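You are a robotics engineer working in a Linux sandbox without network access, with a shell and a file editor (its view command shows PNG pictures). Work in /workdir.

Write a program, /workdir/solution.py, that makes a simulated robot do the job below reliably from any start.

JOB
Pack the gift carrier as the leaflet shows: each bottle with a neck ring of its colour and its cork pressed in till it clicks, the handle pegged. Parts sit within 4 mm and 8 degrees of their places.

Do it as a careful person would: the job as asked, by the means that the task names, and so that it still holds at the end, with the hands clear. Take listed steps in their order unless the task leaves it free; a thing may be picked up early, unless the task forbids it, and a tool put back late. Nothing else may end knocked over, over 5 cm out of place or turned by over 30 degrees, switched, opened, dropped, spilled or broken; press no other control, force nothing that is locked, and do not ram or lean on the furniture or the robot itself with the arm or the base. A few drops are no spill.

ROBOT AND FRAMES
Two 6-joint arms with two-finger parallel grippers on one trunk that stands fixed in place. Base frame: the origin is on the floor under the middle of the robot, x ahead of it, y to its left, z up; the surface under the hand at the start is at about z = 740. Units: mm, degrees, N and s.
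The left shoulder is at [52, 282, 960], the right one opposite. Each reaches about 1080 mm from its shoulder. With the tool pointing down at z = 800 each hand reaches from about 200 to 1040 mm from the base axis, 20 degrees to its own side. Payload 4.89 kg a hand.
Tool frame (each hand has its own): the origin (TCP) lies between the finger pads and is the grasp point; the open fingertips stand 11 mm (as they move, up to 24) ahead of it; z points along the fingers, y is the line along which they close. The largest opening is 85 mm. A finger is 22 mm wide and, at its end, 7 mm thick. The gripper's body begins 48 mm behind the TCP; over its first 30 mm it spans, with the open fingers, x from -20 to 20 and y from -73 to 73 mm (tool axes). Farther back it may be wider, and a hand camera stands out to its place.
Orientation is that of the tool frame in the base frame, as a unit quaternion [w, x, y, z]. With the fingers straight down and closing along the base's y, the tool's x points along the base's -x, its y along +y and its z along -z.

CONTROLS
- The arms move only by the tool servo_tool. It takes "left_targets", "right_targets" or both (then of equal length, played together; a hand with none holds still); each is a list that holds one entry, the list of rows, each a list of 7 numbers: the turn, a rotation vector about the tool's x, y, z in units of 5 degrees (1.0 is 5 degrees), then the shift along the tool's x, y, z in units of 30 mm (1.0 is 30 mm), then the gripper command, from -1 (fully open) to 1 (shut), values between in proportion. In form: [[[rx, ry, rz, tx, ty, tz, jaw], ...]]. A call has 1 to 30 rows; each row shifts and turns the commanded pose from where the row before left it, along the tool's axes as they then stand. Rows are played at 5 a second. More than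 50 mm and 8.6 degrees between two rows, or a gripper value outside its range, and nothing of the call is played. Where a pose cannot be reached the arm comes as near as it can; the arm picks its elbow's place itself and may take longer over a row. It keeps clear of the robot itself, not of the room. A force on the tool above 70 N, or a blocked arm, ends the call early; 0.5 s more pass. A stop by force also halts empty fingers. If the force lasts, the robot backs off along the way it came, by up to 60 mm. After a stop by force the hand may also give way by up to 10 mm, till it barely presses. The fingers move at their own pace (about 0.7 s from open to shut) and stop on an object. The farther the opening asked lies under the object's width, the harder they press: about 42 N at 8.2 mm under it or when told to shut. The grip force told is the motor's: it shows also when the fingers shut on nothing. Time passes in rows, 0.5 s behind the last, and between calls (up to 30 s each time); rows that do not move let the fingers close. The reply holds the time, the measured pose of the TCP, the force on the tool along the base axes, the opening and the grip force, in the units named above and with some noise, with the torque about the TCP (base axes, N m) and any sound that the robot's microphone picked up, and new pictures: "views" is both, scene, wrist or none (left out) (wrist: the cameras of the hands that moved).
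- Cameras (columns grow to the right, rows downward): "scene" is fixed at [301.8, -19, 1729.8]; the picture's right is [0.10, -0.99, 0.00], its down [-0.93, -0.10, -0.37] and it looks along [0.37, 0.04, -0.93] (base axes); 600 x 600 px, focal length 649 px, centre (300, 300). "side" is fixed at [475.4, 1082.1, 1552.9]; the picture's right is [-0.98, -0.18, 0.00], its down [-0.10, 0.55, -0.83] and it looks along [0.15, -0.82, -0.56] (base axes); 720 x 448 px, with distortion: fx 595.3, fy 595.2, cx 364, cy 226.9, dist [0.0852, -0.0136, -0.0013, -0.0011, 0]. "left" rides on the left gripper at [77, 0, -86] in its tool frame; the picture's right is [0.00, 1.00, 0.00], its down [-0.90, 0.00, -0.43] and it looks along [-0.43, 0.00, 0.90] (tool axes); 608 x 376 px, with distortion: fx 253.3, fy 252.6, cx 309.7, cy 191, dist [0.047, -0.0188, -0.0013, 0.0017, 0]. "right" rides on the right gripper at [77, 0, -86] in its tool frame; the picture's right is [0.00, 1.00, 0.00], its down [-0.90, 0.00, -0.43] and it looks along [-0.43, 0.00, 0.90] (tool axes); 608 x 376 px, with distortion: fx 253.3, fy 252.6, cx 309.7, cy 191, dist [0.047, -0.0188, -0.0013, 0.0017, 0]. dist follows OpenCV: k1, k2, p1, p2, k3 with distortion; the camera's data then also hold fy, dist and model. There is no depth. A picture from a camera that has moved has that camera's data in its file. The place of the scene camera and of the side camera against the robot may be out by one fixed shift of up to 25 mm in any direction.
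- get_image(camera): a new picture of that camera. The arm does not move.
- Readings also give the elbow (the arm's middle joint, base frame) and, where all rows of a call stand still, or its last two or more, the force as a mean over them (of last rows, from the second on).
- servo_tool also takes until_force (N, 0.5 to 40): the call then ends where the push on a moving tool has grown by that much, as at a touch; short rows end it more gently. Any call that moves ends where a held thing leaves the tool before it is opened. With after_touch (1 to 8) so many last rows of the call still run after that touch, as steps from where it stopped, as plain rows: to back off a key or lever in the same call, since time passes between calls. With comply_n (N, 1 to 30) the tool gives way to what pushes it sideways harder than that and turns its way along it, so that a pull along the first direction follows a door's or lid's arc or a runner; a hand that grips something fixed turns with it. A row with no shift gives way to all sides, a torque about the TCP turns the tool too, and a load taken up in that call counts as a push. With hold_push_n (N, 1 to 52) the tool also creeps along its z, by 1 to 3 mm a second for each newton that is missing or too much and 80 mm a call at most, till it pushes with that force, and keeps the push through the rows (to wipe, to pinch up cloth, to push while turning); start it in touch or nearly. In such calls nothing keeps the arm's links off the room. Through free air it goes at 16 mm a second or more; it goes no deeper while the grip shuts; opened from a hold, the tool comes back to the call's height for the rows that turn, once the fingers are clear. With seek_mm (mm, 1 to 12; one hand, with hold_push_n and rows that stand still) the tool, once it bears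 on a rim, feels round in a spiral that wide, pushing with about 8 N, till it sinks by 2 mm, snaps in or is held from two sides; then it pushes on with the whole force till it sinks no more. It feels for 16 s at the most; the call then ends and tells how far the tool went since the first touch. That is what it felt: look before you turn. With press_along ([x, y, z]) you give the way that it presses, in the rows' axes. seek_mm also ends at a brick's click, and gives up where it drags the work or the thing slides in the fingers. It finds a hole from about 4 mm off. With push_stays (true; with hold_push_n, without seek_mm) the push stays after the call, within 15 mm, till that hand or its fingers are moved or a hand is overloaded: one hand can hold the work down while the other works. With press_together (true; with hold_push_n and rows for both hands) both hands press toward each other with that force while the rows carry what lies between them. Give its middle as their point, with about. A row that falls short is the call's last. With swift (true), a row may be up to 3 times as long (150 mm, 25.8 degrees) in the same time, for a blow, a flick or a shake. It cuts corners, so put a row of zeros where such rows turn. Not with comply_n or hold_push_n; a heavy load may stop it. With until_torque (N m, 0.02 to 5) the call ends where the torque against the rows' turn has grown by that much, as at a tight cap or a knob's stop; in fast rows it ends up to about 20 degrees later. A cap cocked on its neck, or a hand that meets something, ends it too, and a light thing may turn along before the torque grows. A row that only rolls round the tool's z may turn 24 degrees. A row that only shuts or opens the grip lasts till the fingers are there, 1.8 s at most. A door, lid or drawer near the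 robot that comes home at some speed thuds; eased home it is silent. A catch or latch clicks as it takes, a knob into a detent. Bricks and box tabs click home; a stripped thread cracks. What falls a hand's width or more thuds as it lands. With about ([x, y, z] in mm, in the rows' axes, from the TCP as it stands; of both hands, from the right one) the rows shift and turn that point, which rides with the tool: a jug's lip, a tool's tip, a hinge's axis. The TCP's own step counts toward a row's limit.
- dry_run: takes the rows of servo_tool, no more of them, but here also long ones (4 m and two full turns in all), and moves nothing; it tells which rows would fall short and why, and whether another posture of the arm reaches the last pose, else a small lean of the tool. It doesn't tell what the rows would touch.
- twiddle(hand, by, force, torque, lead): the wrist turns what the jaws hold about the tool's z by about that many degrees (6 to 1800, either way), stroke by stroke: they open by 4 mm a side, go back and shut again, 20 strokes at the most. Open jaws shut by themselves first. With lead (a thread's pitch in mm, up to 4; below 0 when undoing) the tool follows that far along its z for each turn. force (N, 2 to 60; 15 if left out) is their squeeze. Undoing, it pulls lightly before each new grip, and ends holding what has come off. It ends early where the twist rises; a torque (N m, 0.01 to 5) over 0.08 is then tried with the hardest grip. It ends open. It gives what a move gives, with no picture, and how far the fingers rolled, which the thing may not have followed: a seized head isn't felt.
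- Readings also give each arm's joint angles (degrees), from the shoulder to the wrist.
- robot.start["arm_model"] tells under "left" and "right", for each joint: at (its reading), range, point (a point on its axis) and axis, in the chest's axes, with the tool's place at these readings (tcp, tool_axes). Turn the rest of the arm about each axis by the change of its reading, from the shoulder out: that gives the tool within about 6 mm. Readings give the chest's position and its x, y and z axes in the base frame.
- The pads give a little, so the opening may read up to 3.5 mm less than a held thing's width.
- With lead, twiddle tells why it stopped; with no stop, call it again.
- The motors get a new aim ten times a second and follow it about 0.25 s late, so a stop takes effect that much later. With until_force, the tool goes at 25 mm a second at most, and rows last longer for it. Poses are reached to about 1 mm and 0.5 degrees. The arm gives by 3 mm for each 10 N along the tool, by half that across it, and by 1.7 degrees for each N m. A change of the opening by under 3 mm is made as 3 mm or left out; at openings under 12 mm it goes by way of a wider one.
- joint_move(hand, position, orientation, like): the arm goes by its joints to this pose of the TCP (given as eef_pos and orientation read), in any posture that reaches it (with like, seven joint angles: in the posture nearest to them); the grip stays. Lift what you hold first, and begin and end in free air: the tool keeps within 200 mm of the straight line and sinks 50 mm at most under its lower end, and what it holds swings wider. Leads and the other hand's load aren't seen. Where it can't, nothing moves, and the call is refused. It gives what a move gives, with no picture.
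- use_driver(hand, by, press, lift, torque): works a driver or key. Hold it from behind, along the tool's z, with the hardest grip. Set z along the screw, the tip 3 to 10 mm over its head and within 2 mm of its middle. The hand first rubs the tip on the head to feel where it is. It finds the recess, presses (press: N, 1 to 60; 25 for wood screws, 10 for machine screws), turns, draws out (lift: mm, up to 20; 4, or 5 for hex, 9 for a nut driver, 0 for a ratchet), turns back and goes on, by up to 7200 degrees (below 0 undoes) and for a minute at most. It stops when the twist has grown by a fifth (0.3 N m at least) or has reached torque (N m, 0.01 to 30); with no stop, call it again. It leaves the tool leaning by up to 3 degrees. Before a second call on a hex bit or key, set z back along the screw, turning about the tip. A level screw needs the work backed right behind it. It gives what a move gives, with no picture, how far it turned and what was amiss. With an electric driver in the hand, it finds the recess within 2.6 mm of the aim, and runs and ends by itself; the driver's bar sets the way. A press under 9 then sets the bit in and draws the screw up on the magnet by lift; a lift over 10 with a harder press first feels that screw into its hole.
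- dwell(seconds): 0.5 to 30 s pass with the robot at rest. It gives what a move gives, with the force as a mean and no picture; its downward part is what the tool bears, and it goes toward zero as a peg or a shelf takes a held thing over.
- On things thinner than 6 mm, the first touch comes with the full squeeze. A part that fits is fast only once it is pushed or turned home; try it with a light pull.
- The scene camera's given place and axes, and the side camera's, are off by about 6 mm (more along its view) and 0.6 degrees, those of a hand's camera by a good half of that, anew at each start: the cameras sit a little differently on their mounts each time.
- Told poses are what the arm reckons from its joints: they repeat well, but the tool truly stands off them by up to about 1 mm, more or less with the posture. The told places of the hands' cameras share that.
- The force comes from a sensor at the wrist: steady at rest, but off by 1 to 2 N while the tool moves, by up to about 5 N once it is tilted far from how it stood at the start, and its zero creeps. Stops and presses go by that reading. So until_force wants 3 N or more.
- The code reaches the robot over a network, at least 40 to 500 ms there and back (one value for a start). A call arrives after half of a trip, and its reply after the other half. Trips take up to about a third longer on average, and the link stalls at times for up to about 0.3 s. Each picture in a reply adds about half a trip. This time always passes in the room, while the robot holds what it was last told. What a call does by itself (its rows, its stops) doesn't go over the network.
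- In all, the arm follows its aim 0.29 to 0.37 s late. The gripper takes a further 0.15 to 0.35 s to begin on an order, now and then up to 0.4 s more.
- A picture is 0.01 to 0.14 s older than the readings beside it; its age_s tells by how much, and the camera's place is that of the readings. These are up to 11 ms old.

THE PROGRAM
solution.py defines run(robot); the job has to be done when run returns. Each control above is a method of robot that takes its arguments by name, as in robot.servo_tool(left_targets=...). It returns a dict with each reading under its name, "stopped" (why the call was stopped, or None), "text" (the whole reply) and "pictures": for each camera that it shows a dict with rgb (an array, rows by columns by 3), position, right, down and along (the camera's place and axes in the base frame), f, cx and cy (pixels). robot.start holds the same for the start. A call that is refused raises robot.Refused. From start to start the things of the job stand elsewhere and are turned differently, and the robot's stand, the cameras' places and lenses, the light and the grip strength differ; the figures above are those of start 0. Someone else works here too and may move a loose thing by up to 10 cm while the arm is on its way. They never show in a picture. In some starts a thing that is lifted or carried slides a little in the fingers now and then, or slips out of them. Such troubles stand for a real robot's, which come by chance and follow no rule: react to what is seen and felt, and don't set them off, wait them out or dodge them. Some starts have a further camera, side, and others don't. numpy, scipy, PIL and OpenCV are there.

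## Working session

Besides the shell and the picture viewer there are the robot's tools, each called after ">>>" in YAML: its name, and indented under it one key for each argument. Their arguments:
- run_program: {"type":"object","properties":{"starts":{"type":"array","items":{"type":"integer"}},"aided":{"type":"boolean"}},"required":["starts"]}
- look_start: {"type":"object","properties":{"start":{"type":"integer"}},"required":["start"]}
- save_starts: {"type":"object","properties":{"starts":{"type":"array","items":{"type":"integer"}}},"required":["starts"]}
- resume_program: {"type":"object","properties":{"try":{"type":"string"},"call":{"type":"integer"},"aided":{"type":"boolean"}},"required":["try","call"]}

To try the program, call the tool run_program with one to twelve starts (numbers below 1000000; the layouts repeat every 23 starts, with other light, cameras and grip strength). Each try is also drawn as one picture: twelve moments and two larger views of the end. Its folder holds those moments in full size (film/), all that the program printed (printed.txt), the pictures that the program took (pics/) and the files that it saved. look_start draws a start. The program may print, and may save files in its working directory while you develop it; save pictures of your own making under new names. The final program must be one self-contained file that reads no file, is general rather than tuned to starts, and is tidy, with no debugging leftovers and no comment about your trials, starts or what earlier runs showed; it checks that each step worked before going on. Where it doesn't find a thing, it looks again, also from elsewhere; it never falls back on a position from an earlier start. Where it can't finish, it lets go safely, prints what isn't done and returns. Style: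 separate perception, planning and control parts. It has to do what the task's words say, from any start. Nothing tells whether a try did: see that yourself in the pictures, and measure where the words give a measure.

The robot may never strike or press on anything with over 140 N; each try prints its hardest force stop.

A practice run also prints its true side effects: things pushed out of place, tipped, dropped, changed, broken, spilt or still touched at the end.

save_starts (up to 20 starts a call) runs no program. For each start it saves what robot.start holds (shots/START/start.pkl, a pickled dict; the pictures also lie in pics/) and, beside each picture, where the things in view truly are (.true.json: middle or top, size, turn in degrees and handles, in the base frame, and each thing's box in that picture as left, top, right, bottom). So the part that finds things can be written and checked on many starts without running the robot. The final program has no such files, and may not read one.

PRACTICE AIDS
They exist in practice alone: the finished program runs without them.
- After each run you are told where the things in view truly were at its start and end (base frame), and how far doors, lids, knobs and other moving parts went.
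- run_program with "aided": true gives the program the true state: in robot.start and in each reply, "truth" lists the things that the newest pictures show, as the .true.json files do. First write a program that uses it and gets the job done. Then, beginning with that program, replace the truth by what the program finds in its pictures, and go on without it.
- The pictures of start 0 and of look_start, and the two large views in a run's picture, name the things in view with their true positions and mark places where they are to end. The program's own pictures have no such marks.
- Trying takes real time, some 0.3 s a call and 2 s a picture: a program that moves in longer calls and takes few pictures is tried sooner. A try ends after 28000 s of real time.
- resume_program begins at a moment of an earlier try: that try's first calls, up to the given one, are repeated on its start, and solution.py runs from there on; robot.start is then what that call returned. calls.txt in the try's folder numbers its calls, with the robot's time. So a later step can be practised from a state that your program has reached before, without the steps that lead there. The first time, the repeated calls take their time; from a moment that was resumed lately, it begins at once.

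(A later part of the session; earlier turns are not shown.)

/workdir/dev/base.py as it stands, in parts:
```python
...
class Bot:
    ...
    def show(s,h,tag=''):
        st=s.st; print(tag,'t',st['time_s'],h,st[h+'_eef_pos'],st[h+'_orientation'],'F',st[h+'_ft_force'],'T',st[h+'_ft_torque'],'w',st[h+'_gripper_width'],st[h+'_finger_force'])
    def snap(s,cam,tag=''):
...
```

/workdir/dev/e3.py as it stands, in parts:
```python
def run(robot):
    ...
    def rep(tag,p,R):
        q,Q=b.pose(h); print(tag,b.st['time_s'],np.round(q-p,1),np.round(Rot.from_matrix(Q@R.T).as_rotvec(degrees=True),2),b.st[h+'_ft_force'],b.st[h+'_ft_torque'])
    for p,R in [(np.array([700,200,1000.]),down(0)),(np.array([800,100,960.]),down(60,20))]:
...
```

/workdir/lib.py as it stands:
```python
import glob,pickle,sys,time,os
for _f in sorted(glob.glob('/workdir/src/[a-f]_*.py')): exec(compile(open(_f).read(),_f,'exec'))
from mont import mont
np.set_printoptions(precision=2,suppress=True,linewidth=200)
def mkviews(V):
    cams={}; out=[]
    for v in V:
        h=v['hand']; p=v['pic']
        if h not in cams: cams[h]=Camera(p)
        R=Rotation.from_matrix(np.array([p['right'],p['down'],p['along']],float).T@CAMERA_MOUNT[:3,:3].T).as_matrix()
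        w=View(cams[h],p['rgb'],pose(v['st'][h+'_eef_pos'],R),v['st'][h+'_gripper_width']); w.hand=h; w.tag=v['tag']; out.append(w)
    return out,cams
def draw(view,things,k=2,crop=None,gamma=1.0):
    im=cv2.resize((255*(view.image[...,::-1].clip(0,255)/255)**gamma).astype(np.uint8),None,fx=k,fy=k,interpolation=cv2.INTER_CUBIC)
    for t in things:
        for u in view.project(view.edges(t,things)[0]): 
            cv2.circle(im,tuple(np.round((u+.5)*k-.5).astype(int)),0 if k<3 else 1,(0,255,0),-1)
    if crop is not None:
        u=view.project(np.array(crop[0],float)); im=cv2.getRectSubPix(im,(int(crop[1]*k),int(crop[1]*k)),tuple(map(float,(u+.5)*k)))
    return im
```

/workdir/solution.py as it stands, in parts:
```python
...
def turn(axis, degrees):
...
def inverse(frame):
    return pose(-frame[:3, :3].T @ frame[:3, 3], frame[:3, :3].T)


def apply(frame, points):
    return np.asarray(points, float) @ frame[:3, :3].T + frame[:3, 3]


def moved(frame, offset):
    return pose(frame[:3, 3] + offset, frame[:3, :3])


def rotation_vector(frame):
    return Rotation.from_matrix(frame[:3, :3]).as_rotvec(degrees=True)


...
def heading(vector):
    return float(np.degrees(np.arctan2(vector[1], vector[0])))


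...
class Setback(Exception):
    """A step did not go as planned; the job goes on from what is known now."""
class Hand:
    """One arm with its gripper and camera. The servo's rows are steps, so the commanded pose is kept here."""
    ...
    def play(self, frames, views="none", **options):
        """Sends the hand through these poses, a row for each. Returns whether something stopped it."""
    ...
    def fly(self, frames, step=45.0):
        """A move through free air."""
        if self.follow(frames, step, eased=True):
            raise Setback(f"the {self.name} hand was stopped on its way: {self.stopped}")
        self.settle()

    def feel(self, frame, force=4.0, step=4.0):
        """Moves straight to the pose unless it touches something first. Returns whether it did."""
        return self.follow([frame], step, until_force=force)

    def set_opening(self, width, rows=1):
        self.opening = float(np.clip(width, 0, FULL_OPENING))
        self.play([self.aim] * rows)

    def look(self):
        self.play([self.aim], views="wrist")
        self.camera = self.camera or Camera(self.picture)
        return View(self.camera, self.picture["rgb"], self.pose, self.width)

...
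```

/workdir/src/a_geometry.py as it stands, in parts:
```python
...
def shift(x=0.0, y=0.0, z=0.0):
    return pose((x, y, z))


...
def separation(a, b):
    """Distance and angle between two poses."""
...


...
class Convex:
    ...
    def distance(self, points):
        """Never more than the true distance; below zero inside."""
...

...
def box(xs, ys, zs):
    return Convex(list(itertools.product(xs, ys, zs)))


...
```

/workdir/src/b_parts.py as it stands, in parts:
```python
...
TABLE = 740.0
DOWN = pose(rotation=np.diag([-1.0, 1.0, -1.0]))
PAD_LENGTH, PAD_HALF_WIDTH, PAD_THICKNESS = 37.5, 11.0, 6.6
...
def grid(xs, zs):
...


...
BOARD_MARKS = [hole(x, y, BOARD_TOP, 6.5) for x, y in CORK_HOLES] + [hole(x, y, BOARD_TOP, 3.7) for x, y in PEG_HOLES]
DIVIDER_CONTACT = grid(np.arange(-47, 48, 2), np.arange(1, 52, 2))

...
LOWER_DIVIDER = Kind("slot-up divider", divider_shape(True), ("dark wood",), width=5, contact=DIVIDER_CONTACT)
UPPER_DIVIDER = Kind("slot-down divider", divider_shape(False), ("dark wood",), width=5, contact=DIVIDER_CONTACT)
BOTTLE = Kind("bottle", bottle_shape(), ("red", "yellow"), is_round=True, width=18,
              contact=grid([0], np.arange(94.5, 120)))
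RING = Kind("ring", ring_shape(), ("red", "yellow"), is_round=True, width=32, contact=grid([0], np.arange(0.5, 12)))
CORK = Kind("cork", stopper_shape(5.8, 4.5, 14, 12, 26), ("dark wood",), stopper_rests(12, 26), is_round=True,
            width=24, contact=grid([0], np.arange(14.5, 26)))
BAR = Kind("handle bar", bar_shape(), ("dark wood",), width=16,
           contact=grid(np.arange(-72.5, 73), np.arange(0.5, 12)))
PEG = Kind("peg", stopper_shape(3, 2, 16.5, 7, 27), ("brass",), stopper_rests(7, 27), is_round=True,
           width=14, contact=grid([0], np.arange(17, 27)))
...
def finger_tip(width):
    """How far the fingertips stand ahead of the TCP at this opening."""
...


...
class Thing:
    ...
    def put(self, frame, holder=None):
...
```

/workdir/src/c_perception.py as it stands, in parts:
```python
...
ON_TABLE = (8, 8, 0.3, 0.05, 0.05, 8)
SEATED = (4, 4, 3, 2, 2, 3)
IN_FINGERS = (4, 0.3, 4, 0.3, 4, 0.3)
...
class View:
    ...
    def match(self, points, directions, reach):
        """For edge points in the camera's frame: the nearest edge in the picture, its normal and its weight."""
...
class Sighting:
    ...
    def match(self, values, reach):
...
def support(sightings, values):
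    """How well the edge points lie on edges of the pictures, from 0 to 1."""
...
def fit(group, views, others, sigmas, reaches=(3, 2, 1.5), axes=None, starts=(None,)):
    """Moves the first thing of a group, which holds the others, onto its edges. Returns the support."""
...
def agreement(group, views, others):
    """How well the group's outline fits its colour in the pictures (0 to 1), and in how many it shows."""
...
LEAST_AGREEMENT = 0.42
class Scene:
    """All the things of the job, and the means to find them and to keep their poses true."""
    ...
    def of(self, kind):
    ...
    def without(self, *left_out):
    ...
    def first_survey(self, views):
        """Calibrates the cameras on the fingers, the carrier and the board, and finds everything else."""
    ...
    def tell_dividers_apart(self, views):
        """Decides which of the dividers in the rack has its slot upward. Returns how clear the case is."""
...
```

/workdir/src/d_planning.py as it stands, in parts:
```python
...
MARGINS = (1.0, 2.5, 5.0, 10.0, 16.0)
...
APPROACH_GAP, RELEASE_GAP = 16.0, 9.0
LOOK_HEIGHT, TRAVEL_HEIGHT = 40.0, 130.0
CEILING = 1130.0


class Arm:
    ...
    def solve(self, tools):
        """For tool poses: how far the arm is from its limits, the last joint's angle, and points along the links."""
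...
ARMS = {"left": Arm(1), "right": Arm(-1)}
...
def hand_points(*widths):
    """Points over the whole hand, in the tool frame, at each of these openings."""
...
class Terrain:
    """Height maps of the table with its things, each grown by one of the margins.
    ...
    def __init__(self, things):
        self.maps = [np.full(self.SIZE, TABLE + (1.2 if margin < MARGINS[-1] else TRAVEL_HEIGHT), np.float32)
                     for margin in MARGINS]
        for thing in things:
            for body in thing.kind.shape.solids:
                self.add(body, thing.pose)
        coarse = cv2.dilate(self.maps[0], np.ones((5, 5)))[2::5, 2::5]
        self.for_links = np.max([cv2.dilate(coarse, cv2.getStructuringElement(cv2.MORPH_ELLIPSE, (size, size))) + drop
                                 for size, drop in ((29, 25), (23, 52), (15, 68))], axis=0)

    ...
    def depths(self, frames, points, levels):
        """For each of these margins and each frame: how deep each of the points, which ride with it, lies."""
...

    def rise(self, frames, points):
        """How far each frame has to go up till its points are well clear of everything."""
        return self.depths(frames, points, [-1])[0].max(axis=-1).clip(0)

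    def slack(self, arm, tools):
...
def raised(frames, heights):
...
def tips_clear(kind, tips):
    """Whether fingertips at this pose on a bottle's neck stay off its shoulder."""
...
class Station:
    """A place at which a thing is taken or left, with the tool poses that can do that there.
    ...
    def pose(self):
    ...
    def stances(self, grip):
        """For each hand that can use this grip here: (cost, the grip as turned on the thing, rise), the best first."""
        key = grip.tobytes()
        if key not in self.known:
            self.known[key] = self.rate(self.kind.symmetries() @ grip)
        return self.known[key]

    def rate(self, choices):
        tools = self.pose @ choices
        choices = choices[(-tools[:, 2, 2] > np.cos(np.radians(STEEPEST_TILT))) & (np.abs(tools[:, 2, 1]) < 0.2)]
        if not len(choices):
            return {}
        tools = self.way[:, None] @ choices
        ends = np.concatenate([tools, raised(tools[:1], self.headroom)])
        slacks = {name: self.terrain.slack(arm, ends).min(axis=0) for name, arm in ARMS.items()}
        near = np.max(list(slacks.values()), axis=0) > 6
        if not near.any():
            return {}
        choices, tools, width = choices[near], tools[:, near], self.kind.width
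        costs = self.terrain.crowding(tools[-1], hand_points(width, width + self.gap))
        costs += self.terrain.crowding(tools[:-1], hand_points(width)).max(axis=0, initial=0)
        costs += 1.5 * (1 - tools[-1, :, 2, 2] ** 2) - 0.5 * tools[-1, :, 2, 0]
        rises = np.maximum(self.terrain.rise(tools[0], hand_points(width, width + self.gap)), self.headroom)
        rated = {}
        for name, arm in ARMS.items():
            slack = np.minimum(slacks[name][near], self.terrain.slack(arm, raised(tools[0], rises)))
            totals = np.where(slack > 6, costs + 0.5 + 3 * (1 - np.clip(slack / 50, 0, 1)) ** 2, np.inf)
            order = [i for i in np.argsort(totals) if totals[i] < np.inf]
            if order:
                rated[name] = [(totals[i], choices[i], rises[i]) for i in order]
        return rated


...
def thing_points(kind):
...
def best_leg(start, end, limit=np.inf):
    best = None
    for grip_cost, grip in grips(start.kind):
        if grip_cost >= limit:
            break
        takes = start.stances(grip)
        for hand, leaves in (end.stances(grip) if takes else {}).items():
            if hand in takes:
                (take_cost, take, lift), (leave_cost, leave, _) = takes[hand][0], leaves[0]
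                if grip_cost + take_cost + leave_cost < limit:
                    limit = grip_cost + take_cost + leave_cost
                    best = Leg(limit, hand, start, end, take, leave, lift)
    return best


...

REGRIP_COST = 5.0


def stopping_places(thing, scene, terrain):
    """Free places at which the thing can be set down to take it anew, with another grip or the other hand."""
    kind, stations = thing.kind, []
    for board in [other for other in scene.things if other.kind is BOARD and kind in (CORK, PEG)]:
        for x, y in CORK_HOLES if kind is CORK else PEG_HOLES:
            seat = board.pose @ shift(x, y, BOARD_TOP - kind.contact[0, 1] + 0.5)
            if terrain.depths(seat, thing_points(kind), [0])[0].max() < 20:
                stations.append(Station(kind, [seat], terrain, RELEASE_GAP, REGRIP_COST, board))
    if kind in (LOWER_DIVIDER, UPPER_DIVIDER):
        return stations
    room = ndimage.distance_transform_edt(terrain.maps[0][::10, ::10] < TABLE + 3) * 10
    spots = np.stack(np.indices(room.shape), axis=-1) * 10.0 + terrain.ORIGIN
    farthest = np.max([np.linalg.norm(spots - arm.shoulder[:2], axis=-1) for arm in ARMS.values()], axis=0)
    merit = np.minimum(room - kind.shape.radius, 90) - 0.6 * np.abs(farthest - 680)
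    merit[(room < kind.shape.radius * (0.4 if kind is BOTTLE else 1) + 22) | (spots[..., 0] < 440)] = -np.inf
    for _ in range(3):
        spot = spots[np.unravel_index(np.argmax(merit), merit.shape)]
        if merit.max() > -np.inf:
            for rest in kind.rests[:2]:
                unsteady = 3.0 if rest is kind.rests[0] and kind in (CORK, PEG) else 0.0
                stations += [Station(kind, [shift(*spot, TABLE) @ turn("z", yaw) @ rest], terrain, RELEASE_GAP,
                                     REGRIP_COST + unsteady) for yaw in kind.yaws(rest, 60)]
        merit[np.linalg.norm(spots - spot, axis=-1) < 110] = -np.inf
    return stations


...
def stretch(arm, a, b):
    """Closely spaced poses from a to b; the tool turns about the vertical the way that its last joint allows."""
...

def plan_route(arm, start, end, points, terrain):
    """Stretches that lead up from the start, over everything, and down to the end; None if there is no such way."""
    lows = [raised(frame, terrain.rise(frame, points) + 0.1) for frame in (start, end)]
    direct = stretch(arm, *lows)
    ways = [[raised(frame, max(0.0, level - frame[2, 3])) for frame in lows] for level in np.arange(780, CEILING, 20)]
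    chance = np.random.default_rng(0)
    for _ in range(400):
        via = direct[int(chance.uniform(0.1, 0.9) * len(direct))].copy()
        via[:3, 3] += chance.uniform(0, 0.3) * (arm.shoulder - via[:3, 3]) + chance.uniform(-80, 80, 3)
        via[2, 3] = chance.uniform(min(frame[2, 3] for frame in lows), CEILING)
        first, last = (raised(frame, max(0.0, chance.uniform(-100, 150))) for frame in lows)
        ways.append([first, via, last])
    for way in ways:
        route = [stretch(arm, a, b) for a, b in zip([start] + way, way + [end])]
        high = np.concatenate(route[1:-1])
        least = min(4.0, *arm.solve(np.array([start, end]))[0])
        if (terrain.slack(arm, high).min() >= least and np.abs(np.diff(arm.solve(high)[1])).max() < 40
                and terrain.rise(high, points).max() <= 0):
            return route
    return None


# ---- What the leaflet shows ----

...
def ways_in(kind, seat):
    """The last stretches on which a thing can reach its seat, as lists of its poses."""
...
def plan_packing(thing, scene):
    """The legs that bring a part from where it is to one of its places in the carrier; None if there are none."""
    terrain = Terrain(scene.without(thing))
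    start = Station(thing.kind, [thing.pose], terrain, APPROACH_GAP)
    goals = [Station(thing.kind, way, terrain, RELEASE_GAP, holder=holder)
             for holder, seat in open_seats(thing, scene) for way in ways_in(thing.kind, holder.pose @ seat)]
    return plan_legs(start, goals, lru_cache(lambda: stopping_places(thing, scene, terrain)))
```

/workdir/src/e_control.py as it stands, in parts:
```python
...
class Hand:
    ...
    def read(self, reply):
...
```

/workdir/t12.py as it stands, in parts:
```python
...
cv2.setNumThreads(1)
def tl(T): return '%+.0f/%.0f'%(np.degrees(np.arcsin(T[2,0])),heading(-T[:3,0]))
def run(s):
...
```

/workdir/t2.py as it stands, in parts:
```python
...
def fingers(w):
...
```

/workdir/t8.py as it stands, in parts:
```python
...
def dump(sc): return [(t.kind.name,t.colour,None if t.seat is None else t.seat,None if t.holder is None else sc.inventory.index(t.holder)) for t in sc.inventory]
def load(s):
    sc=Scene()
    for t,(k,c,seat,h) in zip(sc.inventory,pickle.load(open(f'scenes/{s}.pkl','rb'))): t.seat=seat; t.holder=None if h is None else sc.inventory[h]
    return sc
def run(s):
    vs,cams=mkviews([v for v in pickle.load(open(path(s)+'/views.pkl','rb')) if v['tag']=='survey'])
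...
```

```bash
cd /workdir && python3 - <<'E'
p='src/d_planning.py'; s=open(p).read()
s=s.replace('''        self.maps = [np.full(self.SIZE, TABLE + (1.2 if margin < MARGINS[-1] else TRAVEL_HEIGHT), np.float32)
                     for margin in MARGINS]
''','''        self.maps = [np.full(self.SIZE, TABLE + (1.2 if margin < MARGINS[-1] else margin), np.float32)
                     for margin in MARGINS]
''')
s=s.replace('''    def rise(self, frames, points):
        """How far each frame has to go up till its points are well clear of everything."""
        return self.depths(frames, points, [-1])[0].max(axis=-1).clip(0)
''','''    def rise(self, frames, points, floor=0.0):
        """How far each frame has to go up till its points are well clear of everything, and this high over the table."""
        lowest = frames[..., 2, 3] + (frames[..., 2, :3].astype(np.float32) @ points.T).min(axis=-1)
        return np.maximum(self.depths(frames, points, [-1])[0].max(axis=-1), TABLE + floor - lowest).clip(0)
''')
s=s.replace('''        near = np.max(list(slacks.values()), axis=0) > 6
''','''        near = np.max(list(slacks.values()), axis=0) > LEAST_SLACK
''')
s=s.replace('''        rises = np.maximum(self.terrain.rise(tools[0], hand_points(width, width + self.gap)), self.headroom)
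        rated = {}
        for name, arm in ARMS.items():
            slack = np.minimum(slacks[name][near], self.terrain.slack(arm, raised(tools[0], rises)))
            totals = np.where(slack > 6, costs + 0.5 + 3 * (1 - np.clip(slack / 50, 0, 1)) ** 2, np.inf)
            order = [i for i in np.argsort(totals) if totals[i] < np.inf]
            if order:
                rated[name] = [(totals[i], choices[i], rises[i]) for i in order]
        return rated
''','''        lows = np.maximum(self.terrain.rise(tools[0], hand_points(width, width + self.gap)), self.headroom)
        highs = np.maximum(lows, TABLE + TRAVEL_HEIGHT + self.kind.shape.radius - self.way[0][2, 3])
        rated = {}
        for name, arm in ARMS.items():
            low, high = (np.minimum(slacks[name][near], self.terrain.slack(arm, raised(tools[0], rises)))
                         for rises in (lows, highs))
            totals = np.where(low > LEAST_SLACK, costs + 0.5 + 3 * (1 - np.clip((low + high) / 100, -0.3, 1)) ** 2, np.inf)
            best = np.argmin(totals)
            if totals[best] < np.inf:
                rated[name] = totals[best], choices[best], (highs if high[best] > LEAST_SLACK else lows)[best]
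        return rated
''')
s=s.replace('''highs = np.maximum(lows, TABLE + TRAVEL_HEIGHT + self.kind.shape.radius - self.way[0][2, 3])''','''highs = np.maximum(lows, self.terrain.rise(self.way[0], thing_points(self.kind), TRAVEL_HEIGHT))''')
s=s.replace('''(cost, the grip as turned on the thing, rise), the best first."""''','''the cost, the grip as best turned on the thing, and the rise."""''')
s=s.replace('''        for hand, leaves in (end.stances(grip) if takes else {}).items():
            if hand in takes:
                (take_cost, take, lift), (leave_cost, leave, _) = takes[hand][0], leaves[0]
''','''        for hand, (leave_cost, leave, _) in (end.stances(grip) if takes else {}).items():
            if hand in takes:
                take_cost, take, lift = takes[hand]
''')
s=s.replace('''CEILING = 1130.0
''','''CEILING, LEAST_SLACK, REGRIP_COST = 1130.0, 3.0, 5.0
''').replace('''REGRIP_COST = 5.0


''','')
old=s[s.index('def plan_route('):s.index('# ---- What the leaflet shows')]
new='''def waypoints(arm, lows):
    """Ways between two poses to choose from: level ones, the lowest first, and then ones with a bend."""
    for level in np.arange(780, CEILING, 20):
        yield [raised(frame, max(0.0, level - frame[2, 3])) for frame in lows]
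    direct, chance = stretch(arm, *lows), np.random.default_rng(0)
    for _ in range(300):
        via = direct[int(chance.uniform(0.0, 1.0) * len(direct))].copy()
        via[:3, 3] += chance.uniform(0, 0.3) * (arm.shoulder - via[:3, 3]) + chance.uniform(-80, 80, 3)
        via[2, 3] = chance.uniform(min(frame[2, 3] for frame in lows), CEILING)
        first, last = (raised(frame, max(0.0, chance.uniform(-150, 150))) for frame in lows)
        yield [first, via, last]


def plan_route(arm, start, end, points, terrain):
    """Stretches that lead up from the start, over everything, and down to the end; None if there is no such way."""
    least = min(LEAST_SLACK, *arm.solve(np.array([start, end]))[0]) - 1
    for floor in (TRAVEL_HEIGHT, 0.7 * TRAVEL_HEIGHT, 0.4 * TRAVEL_HEIGHT, 0.0):
        lows = [raised(frame, terrain.rise(frame, points, floor) + 0.1) for frame in (start, end)]
        for way in waypoints(arm, lows) if arm.solve(np.array(lows))[0].min() >= least else ():
            route = [stretch(arm, a, b) for a, b in zip([start] + way, way + [end])]
            high = np.concatenate(route[1:-1])
            if (terrain.slack(arm, high).min() >= least and np.abs(np.diff(arm.solve(high)[1])).max() < 40
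                    and terrain.rise(high, points, floor).max() <= 0):
                return [frames for frames in route if max(separation(frames[0], frames[-1])) > 0.5]
    return None


'''
s=s.replace(old,new)
s=s.replace('''    merit[(room < kind.shape.radius * (0.4 if kind is BOTTLE else 1) + 22) | (spots[..., 0] < 440)] = -np.inf
''','''    edge = -scene.table.distance(np.insert(spots, 2, TABLE, axis=-1))
    merit[np.minimum(room, edge - 50) < kind.shape.radius * (0.4 if kind is BOTTLE else 1) + 22] = -np.inf
''')
s=s.replace('''    goals = [Station(thing.kind, way, terrain, RELEASE_GAP, holder=holder)
             for holder, seat in open_seats(thing, scene) for way in ways_in(thing.kind, holder.pose @ seat)]
''','''    goals = [Station(thing.kind, way, terrain, RELEASE_GAP, holder=holder)
             for holder, seat in open_seats(thing, scene) for way in ways_in(thing.kind, holder.pose @ seat @ shift(z=8*(thing.kind is PEG)))]
''')
open(p,'w').write(s)
p='t8.py'; s=open(p).read()
s=s.replace("    return sc\n","    sc.table=box((380,1250),(-650,750),(0,2000))\n    return sc\n")
open(p,'w').write(s)
E
export OMP_NUM_THREADS=1 OPENBLAS_NUM_THREADS=1; (timeout 3000 python3 t12.py > plan_all.txt 2>&1 &); sleep 240; cat plan_all.txt
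```

```text
== 0
   slot-up divider [567. 284.] 11.9s | l c1.5 +0/-88>+0/89 tip[-17.   0.  50.] r1,3 0.2s
   cork at [531. -36. 766.] yaw 180 NO PLAN 1s
== 1
   handle bar [ 789. -315.] 10.3s | r c3.7 +0/13>+0/-91 tip[74.  0.  3.] r3,2 0.1s
== 2
   slot-up divider [758. 354.] 12.4s | l c1.5 +0/82>-0/-83 tip[-17.   0.  47.] r1,3 0.1s
   handle bar [935. -33.] 72.8s | r c1.9 +20/-99>+20/-90 tip[-61.   0.   6.] r1,3 0.2s | l c3.5 +0/-90>+0/97 tip[74.  0.  2.] r1,2 0.2s
== 3
   slot-up divider [643. 372.] 12.0s | l c1.5 +0/58>+0/79 tip[-17.   0.  50.] r1,3 0.1s
   handle bar [897.  94.] 10.4s | l c4.6 +0/78>+0/79 tip[74.  0.  3.] r4,4 0.3s
== 4
   slot-up divider [751. 221.] 13.4s | l c5.8 -10/94>-10/-90 tip[ 3. -0. 50.] r1,3 0.2s
   cork [ 822. -356.] 23.7s | r c3.2 +10/-3>+10/-0 tip[ 8.  0. 18.] r3,3 0.1s | r c4.1 +60/-0>-30/75 tip[ 0.  0. 12.] r3,3 0.1s
   cork [1028. -181.] 1.8s | r c4.9 +30/-148>+30/120 tip[ 0. -0. 12.] r4,0 1.9s NOROUTE
   handle bar [ 916. -208.] 10.5s | r c3.8 -0/-87>+0/-90 tip[74.  0.  3.] r3,2 0.2s
```

```bash
cd /workdir && cat plan_all.txt && sed -n 95,260p src/d_planning.py
```

```text
== 0
   slot-up divider [567. 284.] 11.9s | l c1.5 +0/-88>+0/89 tip[-17.   0.  50.] r1,3 0.2s
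   cork at [531. -36. 766.] yaw 180 NO PLAN 1s
== 1
   handle bar [ 789. -315.] 10.3s | r c3.7 +0/13>+0/-91 tip[74.  0.  3.] r3,2 0.1s
== 2
   slot-up divider [758. 354.] 12.4s | l c1.5 +0/82>-0/-83 tip[-17.   0.  47.] r1,3 0.1s
   handle bar [935. -33.] 72.8s | r c1.9 +20/-99>+20/-90 tip[-61.   0.   6.] r1,3 0.2s | l c3.5 +0/-90>+0/97 tip[74.  0.  2.] r1,2 0.2s
== 3
   slot-up divider [643. 372.] 12.0s | l c1.5 +0/58>+0/79 tip[-17.   0.  50.] r1,3 0.1s
   handle bar [897.  94.] 10.4s | l c4.6 +0/78>+0/79 tip[74.  0.  3.] r4,4 0.3s
== 4
   slot-up divider [751. 221.] 13.4s | l c5.8 -10/94>-10/-90 tip[ 3. -0. 50.] r1,3 0.2s
   cork [ 822. -356.] 23.7s | r c3.2 +10/-3>+10/-0 tip[ 8.  0. 18.] r3,3 0.1s | r c4.1 +60/-0>-30/75 tip[ 0.  0. 12.] r3,3 0.1s
   cork [1028. -181.] 1.8s | r c4.9 +30/-148>+30/120 tip[ 0. -0. 12.] r4,0 1.9s NOROUTE
   handle bar [ 916. -208.] 10.5s | r c3.8 -0/-87>+0/-90 tip[74.  0.  3.] r3,2 0.2s
== 5
   cork [ 805. -247.] 1.5s | r c6.4 +50/-53>-40/105 tip[ 0.  0. 15.] r1,4 0.2s
   handle bar at [998. -74. 740.] yaw 86 NO PLAN 2s
== 6
   slot-up divider [640. 178.] 12.2s | l c1.6 +0/74>-0/-89 tip[-17.   0.  47.] r1,3 0.1s
   handle bar [ 862. -197.] 11.1s | r c3.7 +0/102>+0/91 tip[74. -0.  3.] r3,2 0.1s
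== 7
   slot-up divider [635. 331.] 13.1s | l c1.5 +0/-69>+0/22 tip[-17.   0.  50.] r1,3 0.1s
   handle bar [918.  96.] 9.8s | l c6.6 +0/74>+0/22 tip[74.  0.  3.] r2,4 0.2s
== 8
   slot-up divider [645. 137.] 12.4s | l c1.8 +0/85>-0/-92 tip[-17.   0.  47.] r1,3 0.1s
   handle bar [975.  14.] 67.4s | l c3.5 +30/106>+30/90 tip[-61.   0.   9.] r3,3 0.1s | r c3.5 +0/-90>+0/88 tip[-74.   0.   2.] r1,2 0.2s
== 9
   slot-up divider [700. 216.] 13.2s | l c2.7 +1/77>+0/-91 tip[-17.   0.  47.] r1,3 0.1s
== 10
   yellow ring [ 802. -343.] 6.4s | r c2.0 +0/107>+0/-0 tip[0. 0. 3.] r1,3 0.2s | l c3.2 +0/-0>+0/-32 tip[0. 0. 2.] r1,3 0.2s
   handle bar [ 922. -156.] 69.4s | r c1.7 +10/-87>+10/-90 tip[43.  0.  4.] r1,3 0.2s | l c3.5 +0/-90>+0/-2 tip[-74.   0.   2.] r1,2 0.2s
== 11
   slot-up divider [607. 237.] 12.5s | r c1.5 +0/85>+0/133 tip[-17.   0.  50.] r1,3 0.1s
   handle bar [ 715. -233.] 11.0s | r c3.5 +0/-89>+0/133 tip[74.  0.  2.] r3,2 0.1s
            spots = np.stack(np.mgrid[low[0]:high[0], low[1]:high[1]], axis=-1) + self.ORIGIN
            levels = (margin - body.offsets + normals @ frame[:3, 3] - spots @ normals[:, :2].T) / slopes
            top = np.minimum(levels[..., slopes > 0].min(axis=-1), corners[:, 2].max() + margin)
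            patch = heights[low[0]:high[0], low[1]:high[1]]
            np.maximum(patch, np.where(top >= levels[..., slopes < 0].max(axis=-1), top, 0), out=patch)

    def cells(self, points, size=1):
        rows, columns = (((points[..., axis] - self.ORIGIN[axis] + 0.5) / size).astype(np.int32)
                         .clip(0, self.SIZE[axis] // size - 1) for axis in (0, 1))
        return rows * (self.SIZE[1] // size) + columns

    def depths(self, frames, points, levels):
        """For each of these margins and each frame: how deep each of the points, which ride with it, lies."""
        frames = frames.astype(np.float32)
        placed = points @ frames[..., :3, :3].swapaxes(-1, -2) + frames[..., None, :3, 3]
        cells = self.cells(placed)
        return [self.maps[level].take(cells) - placed[..., 2] for level in levels]

    def crowding(self, frames, points):
        """A cost for each frame that grows as its points come near things; infinite where they touch."""
        counts = [(depth > 0).sum(axis=-1) for depth in self.depths(frames, points, range(len(CROWDING)))]
        cost = sum(weight * np.minimum(np.sqrt(count), 8) / 4 for weight, count in zip(CROWDING[1:], counts[1:]))
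        return np.where(counts[0] > 0, np.inf, cost)

    def rise(self, frames, points, floor=0.0):
        """How far each frame has to go up till its points are well clear of everything, and this high over the table."""
        lowest = frames[..., 2, 3] + (frames[..., 2, :3].astype(np.float32) @ points.T).min(axis=-1)
        return np.maximum(self.depths(frames, points, [-1])[0].max(axis=-1), TABLE + floor - lowest).clip(0)

    def slack(self, arm, tools):
        """The arm's room to its limits at these poses; below zero also where a link would touch something."""
        slack, _, links = arm.solve(tools)
        clear = (links[..., 2] > self.for_links.take(self.cells(links, 5))).all(axis=-1)
        apart = np.linalg.norm((links - arm.parking[:3, 3] * (1, -1, 1))[..., :2], axis=-1).min(axis=-1) > 230
        return np.where(clear & apart, slack, -1.0)


def raised(frames, heights):
    frames = np.array(frames)
    frames[..., 2, 3] += heights
    return frames


# ---- Grips, and the legs on which a thing goes from place to place ----

@lru_cache(maxsize=None)
def grips(kind):
    """The tool poses, in the thing's frame, that hold it well, as (cost, pose), the cheapest first."""
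    low, high = kind.contact.min(axis=0), kind.contact.max(axis=0)
    middle, size = (low + high) / 2, high - low
    xs = middle[0] + (np.arange(-7.5, 7.6, 2.5) if kind.is_round else np.linspace(-1, 1, 35) * (size[0] / 2 + 1))
    zs = np.arange(max(low[1] - 5, high[1] - 19), high[1] + 1, 1.5 if size[1] < 15 else 3.0)
    wanted = min(size[1] + 1, 17) if kind.is_round else 22
    steepest = 150 if len(kind.rests) > 1 else 60
    found = []
    for tilt, x, z in itertools.product(range(-steepest, steepest + 1, 10), xs, zs):
        if abs(tilt) > 90:
            z = 2 * middle[1] - z
        tips = shift(x, 0, z) @ turn("y", tilt) @ DOWN
        on_pad = apply(inverse(tips), np.insert(kind.contact, 1, 0, axis=1))[:, ::2]
        held = on_pad[(np.abs(on_pad[:, 0]) < PAD_HALF_WIDTH - (2.5 if kind.is_round else 0)) & (on_pad[:, 1] < -0.5)]
        hold = 4 * np.linalg.norm(held - held.mean(axis=0), axis=1).mean() / wanted if len(held) > 3 else 0.0
        if hold > 0.62 and tips_clear(kind, tips):
            off_middle = abs(held[:, 0].mean()) / 6 if kind.is_round else abs(x) / 150
            found.append((3 * max(0.0, 1 - hold) + off_middle + 1.5 * np.sin(np.radians(tilt)) ** 2,
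                          tips @ shift(z=-finger_tip(kind.width))))
    return sorted(found, key=lambda grip: grip[0])


def tips_clear(kind, tips):
    """Whether fingertips at this pose on a bottle's neck stay off its shoulder."""
    return kind is not BOTTLE or tips[2, 3] - PAD_HALF_WIDTH * abs(tips[2, 0]) > 96


class Station:
    """A place at which a thing is taken or left, with the tool poses that can do that there.

    way holds the thing's poses on its last stretch, the place itself last; it comes straight down to the first.
    """

    def __init__(self, kind, way, terrain, gap, cost=0.0, holder=None):
        self.kind, self.way, self.terrain, self.gap = kind, np.array(way), terrain, gap
        self.cost, self.holder, self.known = cost, holder, {}
        self.headroom = max(LOOK_HEIGHT, float(terrain.rise(self.way[0], thing_points(kind))))

    @property
    def pose(self):
        return self.way[-1]

    def stances(self, grip):
        """For each hand that can use this grip here: the cost, the grip as best turned on the thing, and the rise."""
        key = grip.tobytes()
            self.known[key] = self.rate(self.kind.symmetries() @ grip)

    def rate(self, choices):
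        tools = self.pose @ choices
        choices = choices[(-tools[:, 2, 2] > np.cos(np.radians(STEEPEST_TILT))) & (np.abs(tools[:, 2, 1]) < 0.2)]
        if not len(choices):
            return {}
        tools = self.way[:, None] @ choices
        ends = np.concatenate([tools, raised(tools[:1], self.headroom)])
        slacks = {name: self.terrain.slack(arm, ends).min(axis=0) for name, arm in ARMS.items()}
        near = np.max(list(slacks.values()), axis=0) > LEAST_SLACK
        if not near.any():
            return {}
        choices, tools, width = choices[near], tools[:, near], self.kind.width
        costs = self.terrain.crowding(tools[-1], hand_points(width, width + self.gap))
        costs += self.terrain.crowding(tools[:-1], hand_points(width)).max(axis=0, initial=0)
        costs += 1.5 * (1 - tools[-1, :, 2, 2] ** 2) - 0.5 * tools[-1, :, 2, 0]
        lows = np.maximum(self.terrain.rise(tools[0], hand_points(width, width + self.gap)), self.headroom)
        highs = np.maximum(lows, self.terrain.rise(self.way[0], thing_points(self.kind), TRAVEL_HEIGHT))
        rated = {}
        for name, arm in ARMS.items():
            low, high = (np.minimum(slacks[name][near], self.terrain.slack(arm, raised(tools[0], rises)))
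                         for rises in (lows, highs))
            totals = np.where(low > LEAST_SLACK, costs + 0.5 + 3 * (1 - np.clip((low + high) / 100, -0.3, 1)) ** 2, np.inf)
            best = np.argmin(totals)
            if totals[best] < np.inf:
                rated[name] = totals[best], choices[best], (highs if high[best] > LEAST_SLACK else lows)[best]
        return rated


@lru_cache(maxsize=None)
def thing_points(kind):
    return surface_points(kind.shape.solids, 6.0)


@dataclass
class Leg:
    """One hand carries the thing with one grip, given as it is turned on the thing at either end."""
    cost: float
    hand: str
    start: Station
    end: Station
    take: np.ndarray
    leave: np.ndarray
    lift: float


def best_leg(start, end, limit=np.inf):
    best = None
    for grip_cost, grip in grips(start.kind):
        if grip_cost >= limit:
            break
        takes = start.stances(grip)
        for hand, (leave_cost, leave, _) in (end.stances(grip) if takes else {}).items():
            if hand in takes:
                take_cost, take, lift = takes[hand]
                if grip_cost + take_cost + leave_cost < limit:
                    limit = grip_cost + take_cost + leave_cost
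                    best = Leg(limit, hand, start, end, take, leave, lift)
    return best


def plan_legs(start, goals, stops):
    """The cheapest chain of legs from the start to one of the goals, by way of the stops if need be."""
    best, limit = None, np.inf
    chains = {start: (0.0, [])}
    for _ in range(3):
        for (station, (cost, legs)), goal in itertools.product(chains.items(), goals):
            leg = best_leg(station, goal, limit - cost - goal.cost)
            if leg:
                best, limit = legs + [leg], cost + leg.cost + goal.cost
        longer = {}
```

```bash
cd /workdir && python3 - <<'E'
p='src/d_planning.py'; s=open(p).read()
s=s.replace('''    wanted = min(size[1] + 1, 17) if kind.is_round else 22
''','''    wanted = min(size[1] + 1, 16) * (1 if kind.is_round else 2 * PAD_HALF_WIDTH)
''')
s=s.replace('''        hold = 4 * np.linalg.norm(held - held.mean(axis=0), axis=1).mean() / wanted if len(held) > 3 else 0.0
        if hold > 0.62 and tips_clear(kind, tips):
''','''        hold = (len(held) / wanted) ** (1 if kind.is_round else 0.6)
        if hold > 0.48 and tips_clear(kind, tips):
''')
s=s.replace("found.append((3 * max(0.0, 1 - hold) + off_middle","found.append((3 * max(0.0, 1 - hold) + 10 * max(0.0, 0.7 - hold) + off_middle")
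s=s.replace('''        self.cost, self.holder, self.known = cost, holder, {}
''','''        self.cost, self.holder, self.known = cost, holder, {}
        self.seats = self.way if holder is None else inverse(holder.pose) @ self.way
''')
s=s.replace('''    def stances(self, grip):
''','''    def present_way(self):
        """The way as it lies now that more may be known of the holder."""
        return self.seats if self.holder is None else self.holder.pose @ self.seats

    def stances(self, grip):
''')
s=s.replace(" @ shift(z=8*(thing.kind is PEG))","")
open(p,'w').write(s)
p='src/b_parts.py'; s=open(p).read()
s=s.replace("DIVIDER_CONTACT = grid(np.arange(-47, 48, 2), np.arange(1, 52, 2))","DIVIDER_CONTACT = grid([x for x in range(-47, 48) if abs(x) > 2], np.arange(0.5, 52))")
open(p,'w').write(s)

p='src/c_perception.py'; s=open(p).read()
s+='''
    def confirm(self, thing, view):
        """Fits a thing anew in a view. Returns whether it is there."""
        group, sigmas = self.group(thing), ON_TABLE if thing.holder is None else SEATED
        if thing is self.carrier:
            sigmas = (5, 5, 1, 0.1, 0.1, 3)
        self.edges = fit(group, [view], self.things, sigmas, (5, 3, 2, 1.5))
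        self.match = agreement(group, [view], self.things)
        return self.match[0] > LEAST_AGREEMENT

    def fit_in_hand(self, thing, view):
        """Finds how a thing sits between the fingers. Returns the support."""
        return fit([thing], [view], self.things, IN_FINGERS, (4, 3, 2, 1.5), view.tool)
'''
open(p,'w').write(s)
E
cat > src/f_job.py <<'E'


# ======================================================================================
# The job
# ======================================================================================

SURVEY = [(480, 380, 15), (720, 400, 20), (850, 270, 0), (780, 230, -80), (780, 70, -15), (620, 60, 70), (520, 70, -10)]
SURVEY_HEIGHT = 1040.0
ENTRY = {LOWER_DIVIDER: 0, UPPER_DIVIDER: 52, BOTTLE: 52, RING: 31, CORK: 14, BAR: 0, PEG: 16.5}


class Job:
    def __init__(self, robot):
        self.hands = {name: Hand(robot, name) for name in ARMS}
        self.scene = Scene()

    def held_by(self, hand):
        return next((thing for thing in self.scene.things if thing.holder is hand), None)

    def move(self, hand, goal):
        if max(separation(hand.aim, goal)) < 2:
            return
        load, points = self.held_by(hand), hand_points(round(hand.width), round(max(hand.width, hand.opening)))
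        if load:
            points = np.vstack([points, apply(load.seat, thing_points(load.kind))])
        route = plan_route(hand.arm, hand.aim, goal, points, Terrain(self.scene.without(load)))
        if route is None:
            raise Setback(f"no route for the {hand.name} hand")
        for frames in route:
            hand.fly(frames)

    def go(self, hand, goal):
        for other in self.hands.values():
            if other is not hand:
                self.move(other, other.arm.parking)
        self.move(hand, goal)

    def survey(self):
        views = []
        for hand in self.hands.values():
            hand.fly([raised(hand.aim, max(0.0, SURVEY_HEIGHT + 20 - hand.aim[2, 3])), hand.arm.parking])
        for hand in self.hands.values():
            for x, y, yaw in SURVEY:
                side = hand.arm.side
                self.go(hand, shift(x, y * side, SURVEY_HEIGHT) @ turn("z", yaw * side) @ DOWN)
                views.append(hand.look())
        self.scene.first_survey(views)
        self.scene.tell_dividers_apart(views)

    def take(self, thing, leg):
        hand, width = self.hands[leg.hand], thing.kind.width
        self.go(hand, raised(thing.pose @ leg.take, leg.lift))
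        hand.set_opening(width + APPROACH_GAP)
        if not self.scene.confirm(thing, hand.look()):
            raise Setback(f"the {thing} is gone")
        hand.fly([raised(thing.pose @ leg.take, height) for height in (leg.lift, LOOK_HEIGHT)])
        if not self.scene.confirm(thing, hand.look()):
            raise Setback(f"the {thing} is gone")
        tool = thing.pose @ leg.take
        hand.fly([raised(tool, 30)])
        hand.feel(tool)
        hand.set_opening(0)
        seat = inverse(hand.pose) @ thing.pose @ leg.take @ inverse(leg.leave)
        grip = inverse(leg.leave)
        thing.holder, thing.seat = hand, moved(seat, (0, grip[1, 3] - seat[1, 3], 0))
        hand.fly([raised(hand.aim, 15)], 8)
        self.scene.fit_in_hand(thing, hand.look())

    def leave(self, thing, leg):
        hand, station = thing.holder, leg.end
        rise = station.stances(leg.leave)[hand.name][2]
        self.go(hand, raised(station.way[0] @ inverse(thing.seat), rise))
        entry = ENTRY[thing.kind] if station.cost == 0 else 0
        for height in (entry + 10, entry + 3):
            view = hand.look()
            self.scene.fit_in_hand(thing, view)
            if station.cost == 0:
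                self.scene.confirm(self.scene.carrier, view)
                if station.holder is not self.scene.carrier:
                    self.scene.confirm(station.holder, view)
            tools = station.present_way() @ inverse(thing.seat)
            hand.fly([raised(tools[0], hand.aim[2, 3] - tools[0][2, 3]), raised(tools[0], height)], 20)
        hand.look()
        for tool in tools[:-1]:
            if hand.feel(tool, step=3):
                break
        else:
            hand.feel(raised(tools[-1], 0 if thing.kind is BAR else -2), step=1.5)
        self.reached = inverse(station.present_way()[-1]) @ thing.pose
        if thing.kind is CORK and station.cost == 0:
            hand.play([hand.aim] * 10, hold_push_n=50)
            self.reached = inverse(station.present_way()[-1]) @ thing.pose
        hand.look()
        hand.set_opening(thing.kind.width + RELEASE_GAP)
        thing.put(station.present_way()[-1], station.holder)
        hand.fly([raised(hand.aim, LOOK_HEIGHT)], 15)
        hand.look()

    def pack(self, thing):
        legs = plan_packing(thing, self.scene)
        if legs is None:
            raise Setback(f"no plan for the {thing}")
        for leg in legs:
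            self.take(thing, leg)
            self.leave(thing, leg)


def run(robot):
    job = Job(robot)
    job.survey()
    for kind in PACKING_ORDER:
        for thing in job.scene.of(kind):
            job.pack(thing)
    for hand in job.hands.values():
        job.move(hand, hand.arm.parking)
E
cat > dev/debug.py <<'E'

# ---- debug wrapper (not part of the solution) ----
import pickle,sys,traceback,time as _time
np.set_printoptions(precision=1,suppress=True,linewidth=200)
LOG=[]; JOB=[]; NCALL=[0]
def six(T): return np.concatenate([T[:3,3],rotation_vector(T)])
def snap():
    if not JOB: return None
    sc=JOB[0].scene
    return [(None if t.seat is None else t.seat.copy(), None if t.holder is None else t.holder.name if isinstance(t.holder,Hand) else sc.inventory.index(t.holder)) for t in sc.inventory]
def _wrap(cls,name,after=None,before=None):
    if not hasattr(cls,name): return
    f=getattr(cls,name)
    def g(self,*a,**k):
        c=before(self,*a,**k) if before else None
        r=f(self,*a,**k)
        if after: after(self,r,c,*a,**k)
        return r
    setattr(cls,name,g)
_wrap(Job,'__init__',lambda s,r,c,*a:JOB.append(s))
def _read(s,r,c,reply):
    NCALL[0]+=1; s.time=reply['time_s']; s.torque=np.array(reply[s.name+'_ft_torque']); s.reply=reply
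    extra=[l for l in reply['text'].split('\n') if not l.startswith(('left_','right_','time_s','chest'))]
    if NCALL[0]>2 and (reply['stopped'] or any(w in reply['text'].lower() for w in ('sound','click','thud','heard'))): print('      !',NCALL[0]-2,reply['stopped'],'|',' '.join(extra)[:300])
_wrap(Hand,'read',_read)
def _look(s,v,c):
    v.index=len(LOG); LOG.append(dict(hand=s.name,pic=s.picture,tool=v.tool,width=s.width,mount=s.camera.mount.copy(),state=snap(),call=NCALL[0]-2,poses={n:h.pose for n,h in JOB[0].hands.items()}))
_wrap(Hand,'look',_look)
_wrap(Hand,'feel',lambda s,r,c,T,*a,**k:print('    feel',r,'left',s.pose[:3,3]-T[:3,3],'F',s.force,'M',(s.torque*1000).round()))
_wrap(Hand,'set_opening',lambda s,r,c,*a,**k:print('    open',round(s.opening),s.width,'grip',s.reply[s.name+'_finger_force'],'F',s.force))
def _delta(t,c): 
    P=t.pose; return np.concatenate([t.middle-apply(c,t.kind.shape.middle),rotation_vector(P@inverse(c))])
_wrap(Scene,'confirm',lambda s,r,c,t,v,*a,**k:print(f'    v{v.index} confirm {t} {r}',_delta(t,c),'e%.2f a%.2f/%.1f'%(s.edges,*s.match)),lambda s,t,*a,**k:t.pose.copy())
_wrap(Scene,'fit_in_hand',lambda s,r,c,t,v,*a,**k:print(f'    v{v.index} in hand',six(t.seat@inverse(c)),'e%.2f'%r,'w',t.holder.width,'F',t.holder.force),lambda s,t,*a,**k:t.seat.copy())
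def _tl(T): return '%+.0f/%.0f'%(np.degrees(np.arcsin(T[2,0])),heading(-T[:3,0]))
_wrap(Job,'take',None,lambda s,t,l:print(f'TAKE {t} {t.pose[:3,3]} call {NCALL[0]-2} t{s.hands[l.hand].time:.0f} {l.hand} c{l.cost:.1f} {_tl(l.start.pose@l.take)}>{_tl(l.end.pose@l.leave)} tip',apply(l.leave,[0,0,finger_tip(t.kind.width)])))
_wrap(Job,'leave',lambda s,r,c,*a:print('  reached',six(s.reached)),lambda s,t,l:print(f'  LEAVE {l.end.pose[:3,3]} call {NCALL[0]-2}'))
_run=run
def run(robot):
    try: _run(robot)
    except Exception: traceback.print_exc(file=sys.stdout)
    pickle.dump((LOG,snap()),open('log.pkl','wb'))
E
cat > mk.sh <<'E'
cat src/[a-f]_*.py dev/debug.py $1 > solution.py && python3 -m py_compile solution.py
E
cat > dev/first.py <<'E'
PACKING_ORDER=PACKING_ORDER[:3]
E
sh mk.sh dev/first.py; cat plan_all.txt | tail -n +38
```

```text
   slot-up divider [588. 235.] 11.6s | l c1.5 +0/105>+0/-100 tip[17. -0. 50.] r1,3 0.1s
```

>>> run_program:
  starts: [1,20]

```text
start 1: the program ran to its end; ended at 115 s after 35 calls; force stops 0; side effects: none; picture: runs/011_start1/film.png
truly, at the start (base frame, mm): 
truly, at the end (base frame, mm): 
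TAKE slot-up divider [774.7 232.2 745.3] call 31 t42 left c3.7 +0/-71>+0/-91 tip [-14.1   0.   44.5]
    open 21 21.3 grip 0.0 F [-0.2  0.3  0.4]
    v14 confirm slot-up divider False [-0.5  1.2  0.9  0.3 -0.5  0.7] e0.68 a0.00/0.0
Traceback (most recent call last):
  File "solution.py", line 1441, in run
    try: _run(robot)
         ~~~~^^^^^^^
  File "solution.py", line 1399, in run
    job.pack(thing)
    ~~~~~~~~^^^^^^^
  File "solution.py", line 1390, in pack
    self.take(thing, leg)
    ~~~~~~~~~^^^^^^^^^^^^
  File "solution.py", line 1417, in g
    r=f(self,*a,**k)
  File "solution.py", line 1341, in take
    raise Setback(f"the {thing} is gone")
<run_path>.Setback: the slot-up divider is gone

start 20: the program ran to its end; ended at 121 s after 35 calls; force stops 0; side effects: none; picture: runs/011_start20/film.png
truly, at the start (base frame, mm): 
truly, at the end (base frame, mm): 
TAKE slot-up divider [652.1 324.2 745.2] call 31 t45 left c3.7 +0/-91>+0/97 tip [16.9 -0.  44.5]
    open 21 21.6 grip 0.2 F [-0.   0.8 -0. ]
    v14 confirm slot-up divider False [ 0.5  2.1  2.1 -0.3 -0.5  0.6] e0.69 a0.00/0.0
Traceback (most recent call last):
  File "solution.py", line 1441, in run
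    try: _run(robot)
         ~~~~^^^^^^^
  File "solution.py", line 1399, in run
    job.pack(thing)
    ~~~~~~~~^^^^^^^
  File "solution.py", line 1390, in pack
    self.take(thing, leg)
    ~~~~~~~~~^^^^^^^^^^^^
  File "solution.py", line 1417, in g
    r=f(self,*a,**k)
  File "solution.py", line 1341, in take
    raise Setback(f"the {thing} is gone")
<run_path>.Setback: the slot-up divider is gone
```

```bash
cd /workdir && python3 - <<'E'
p='src/c_perception.py'; s=open(p).read()
s=s.replace("        return self.match[0] > LEAST_AGREEMENT\n","        return self.match[0] > LEAST_AGREEMENT or self.edges > 0.35\n")
open(p,'w').write(s)
E
sh mk.sh dev/first.py
```

```text
(no output)
```

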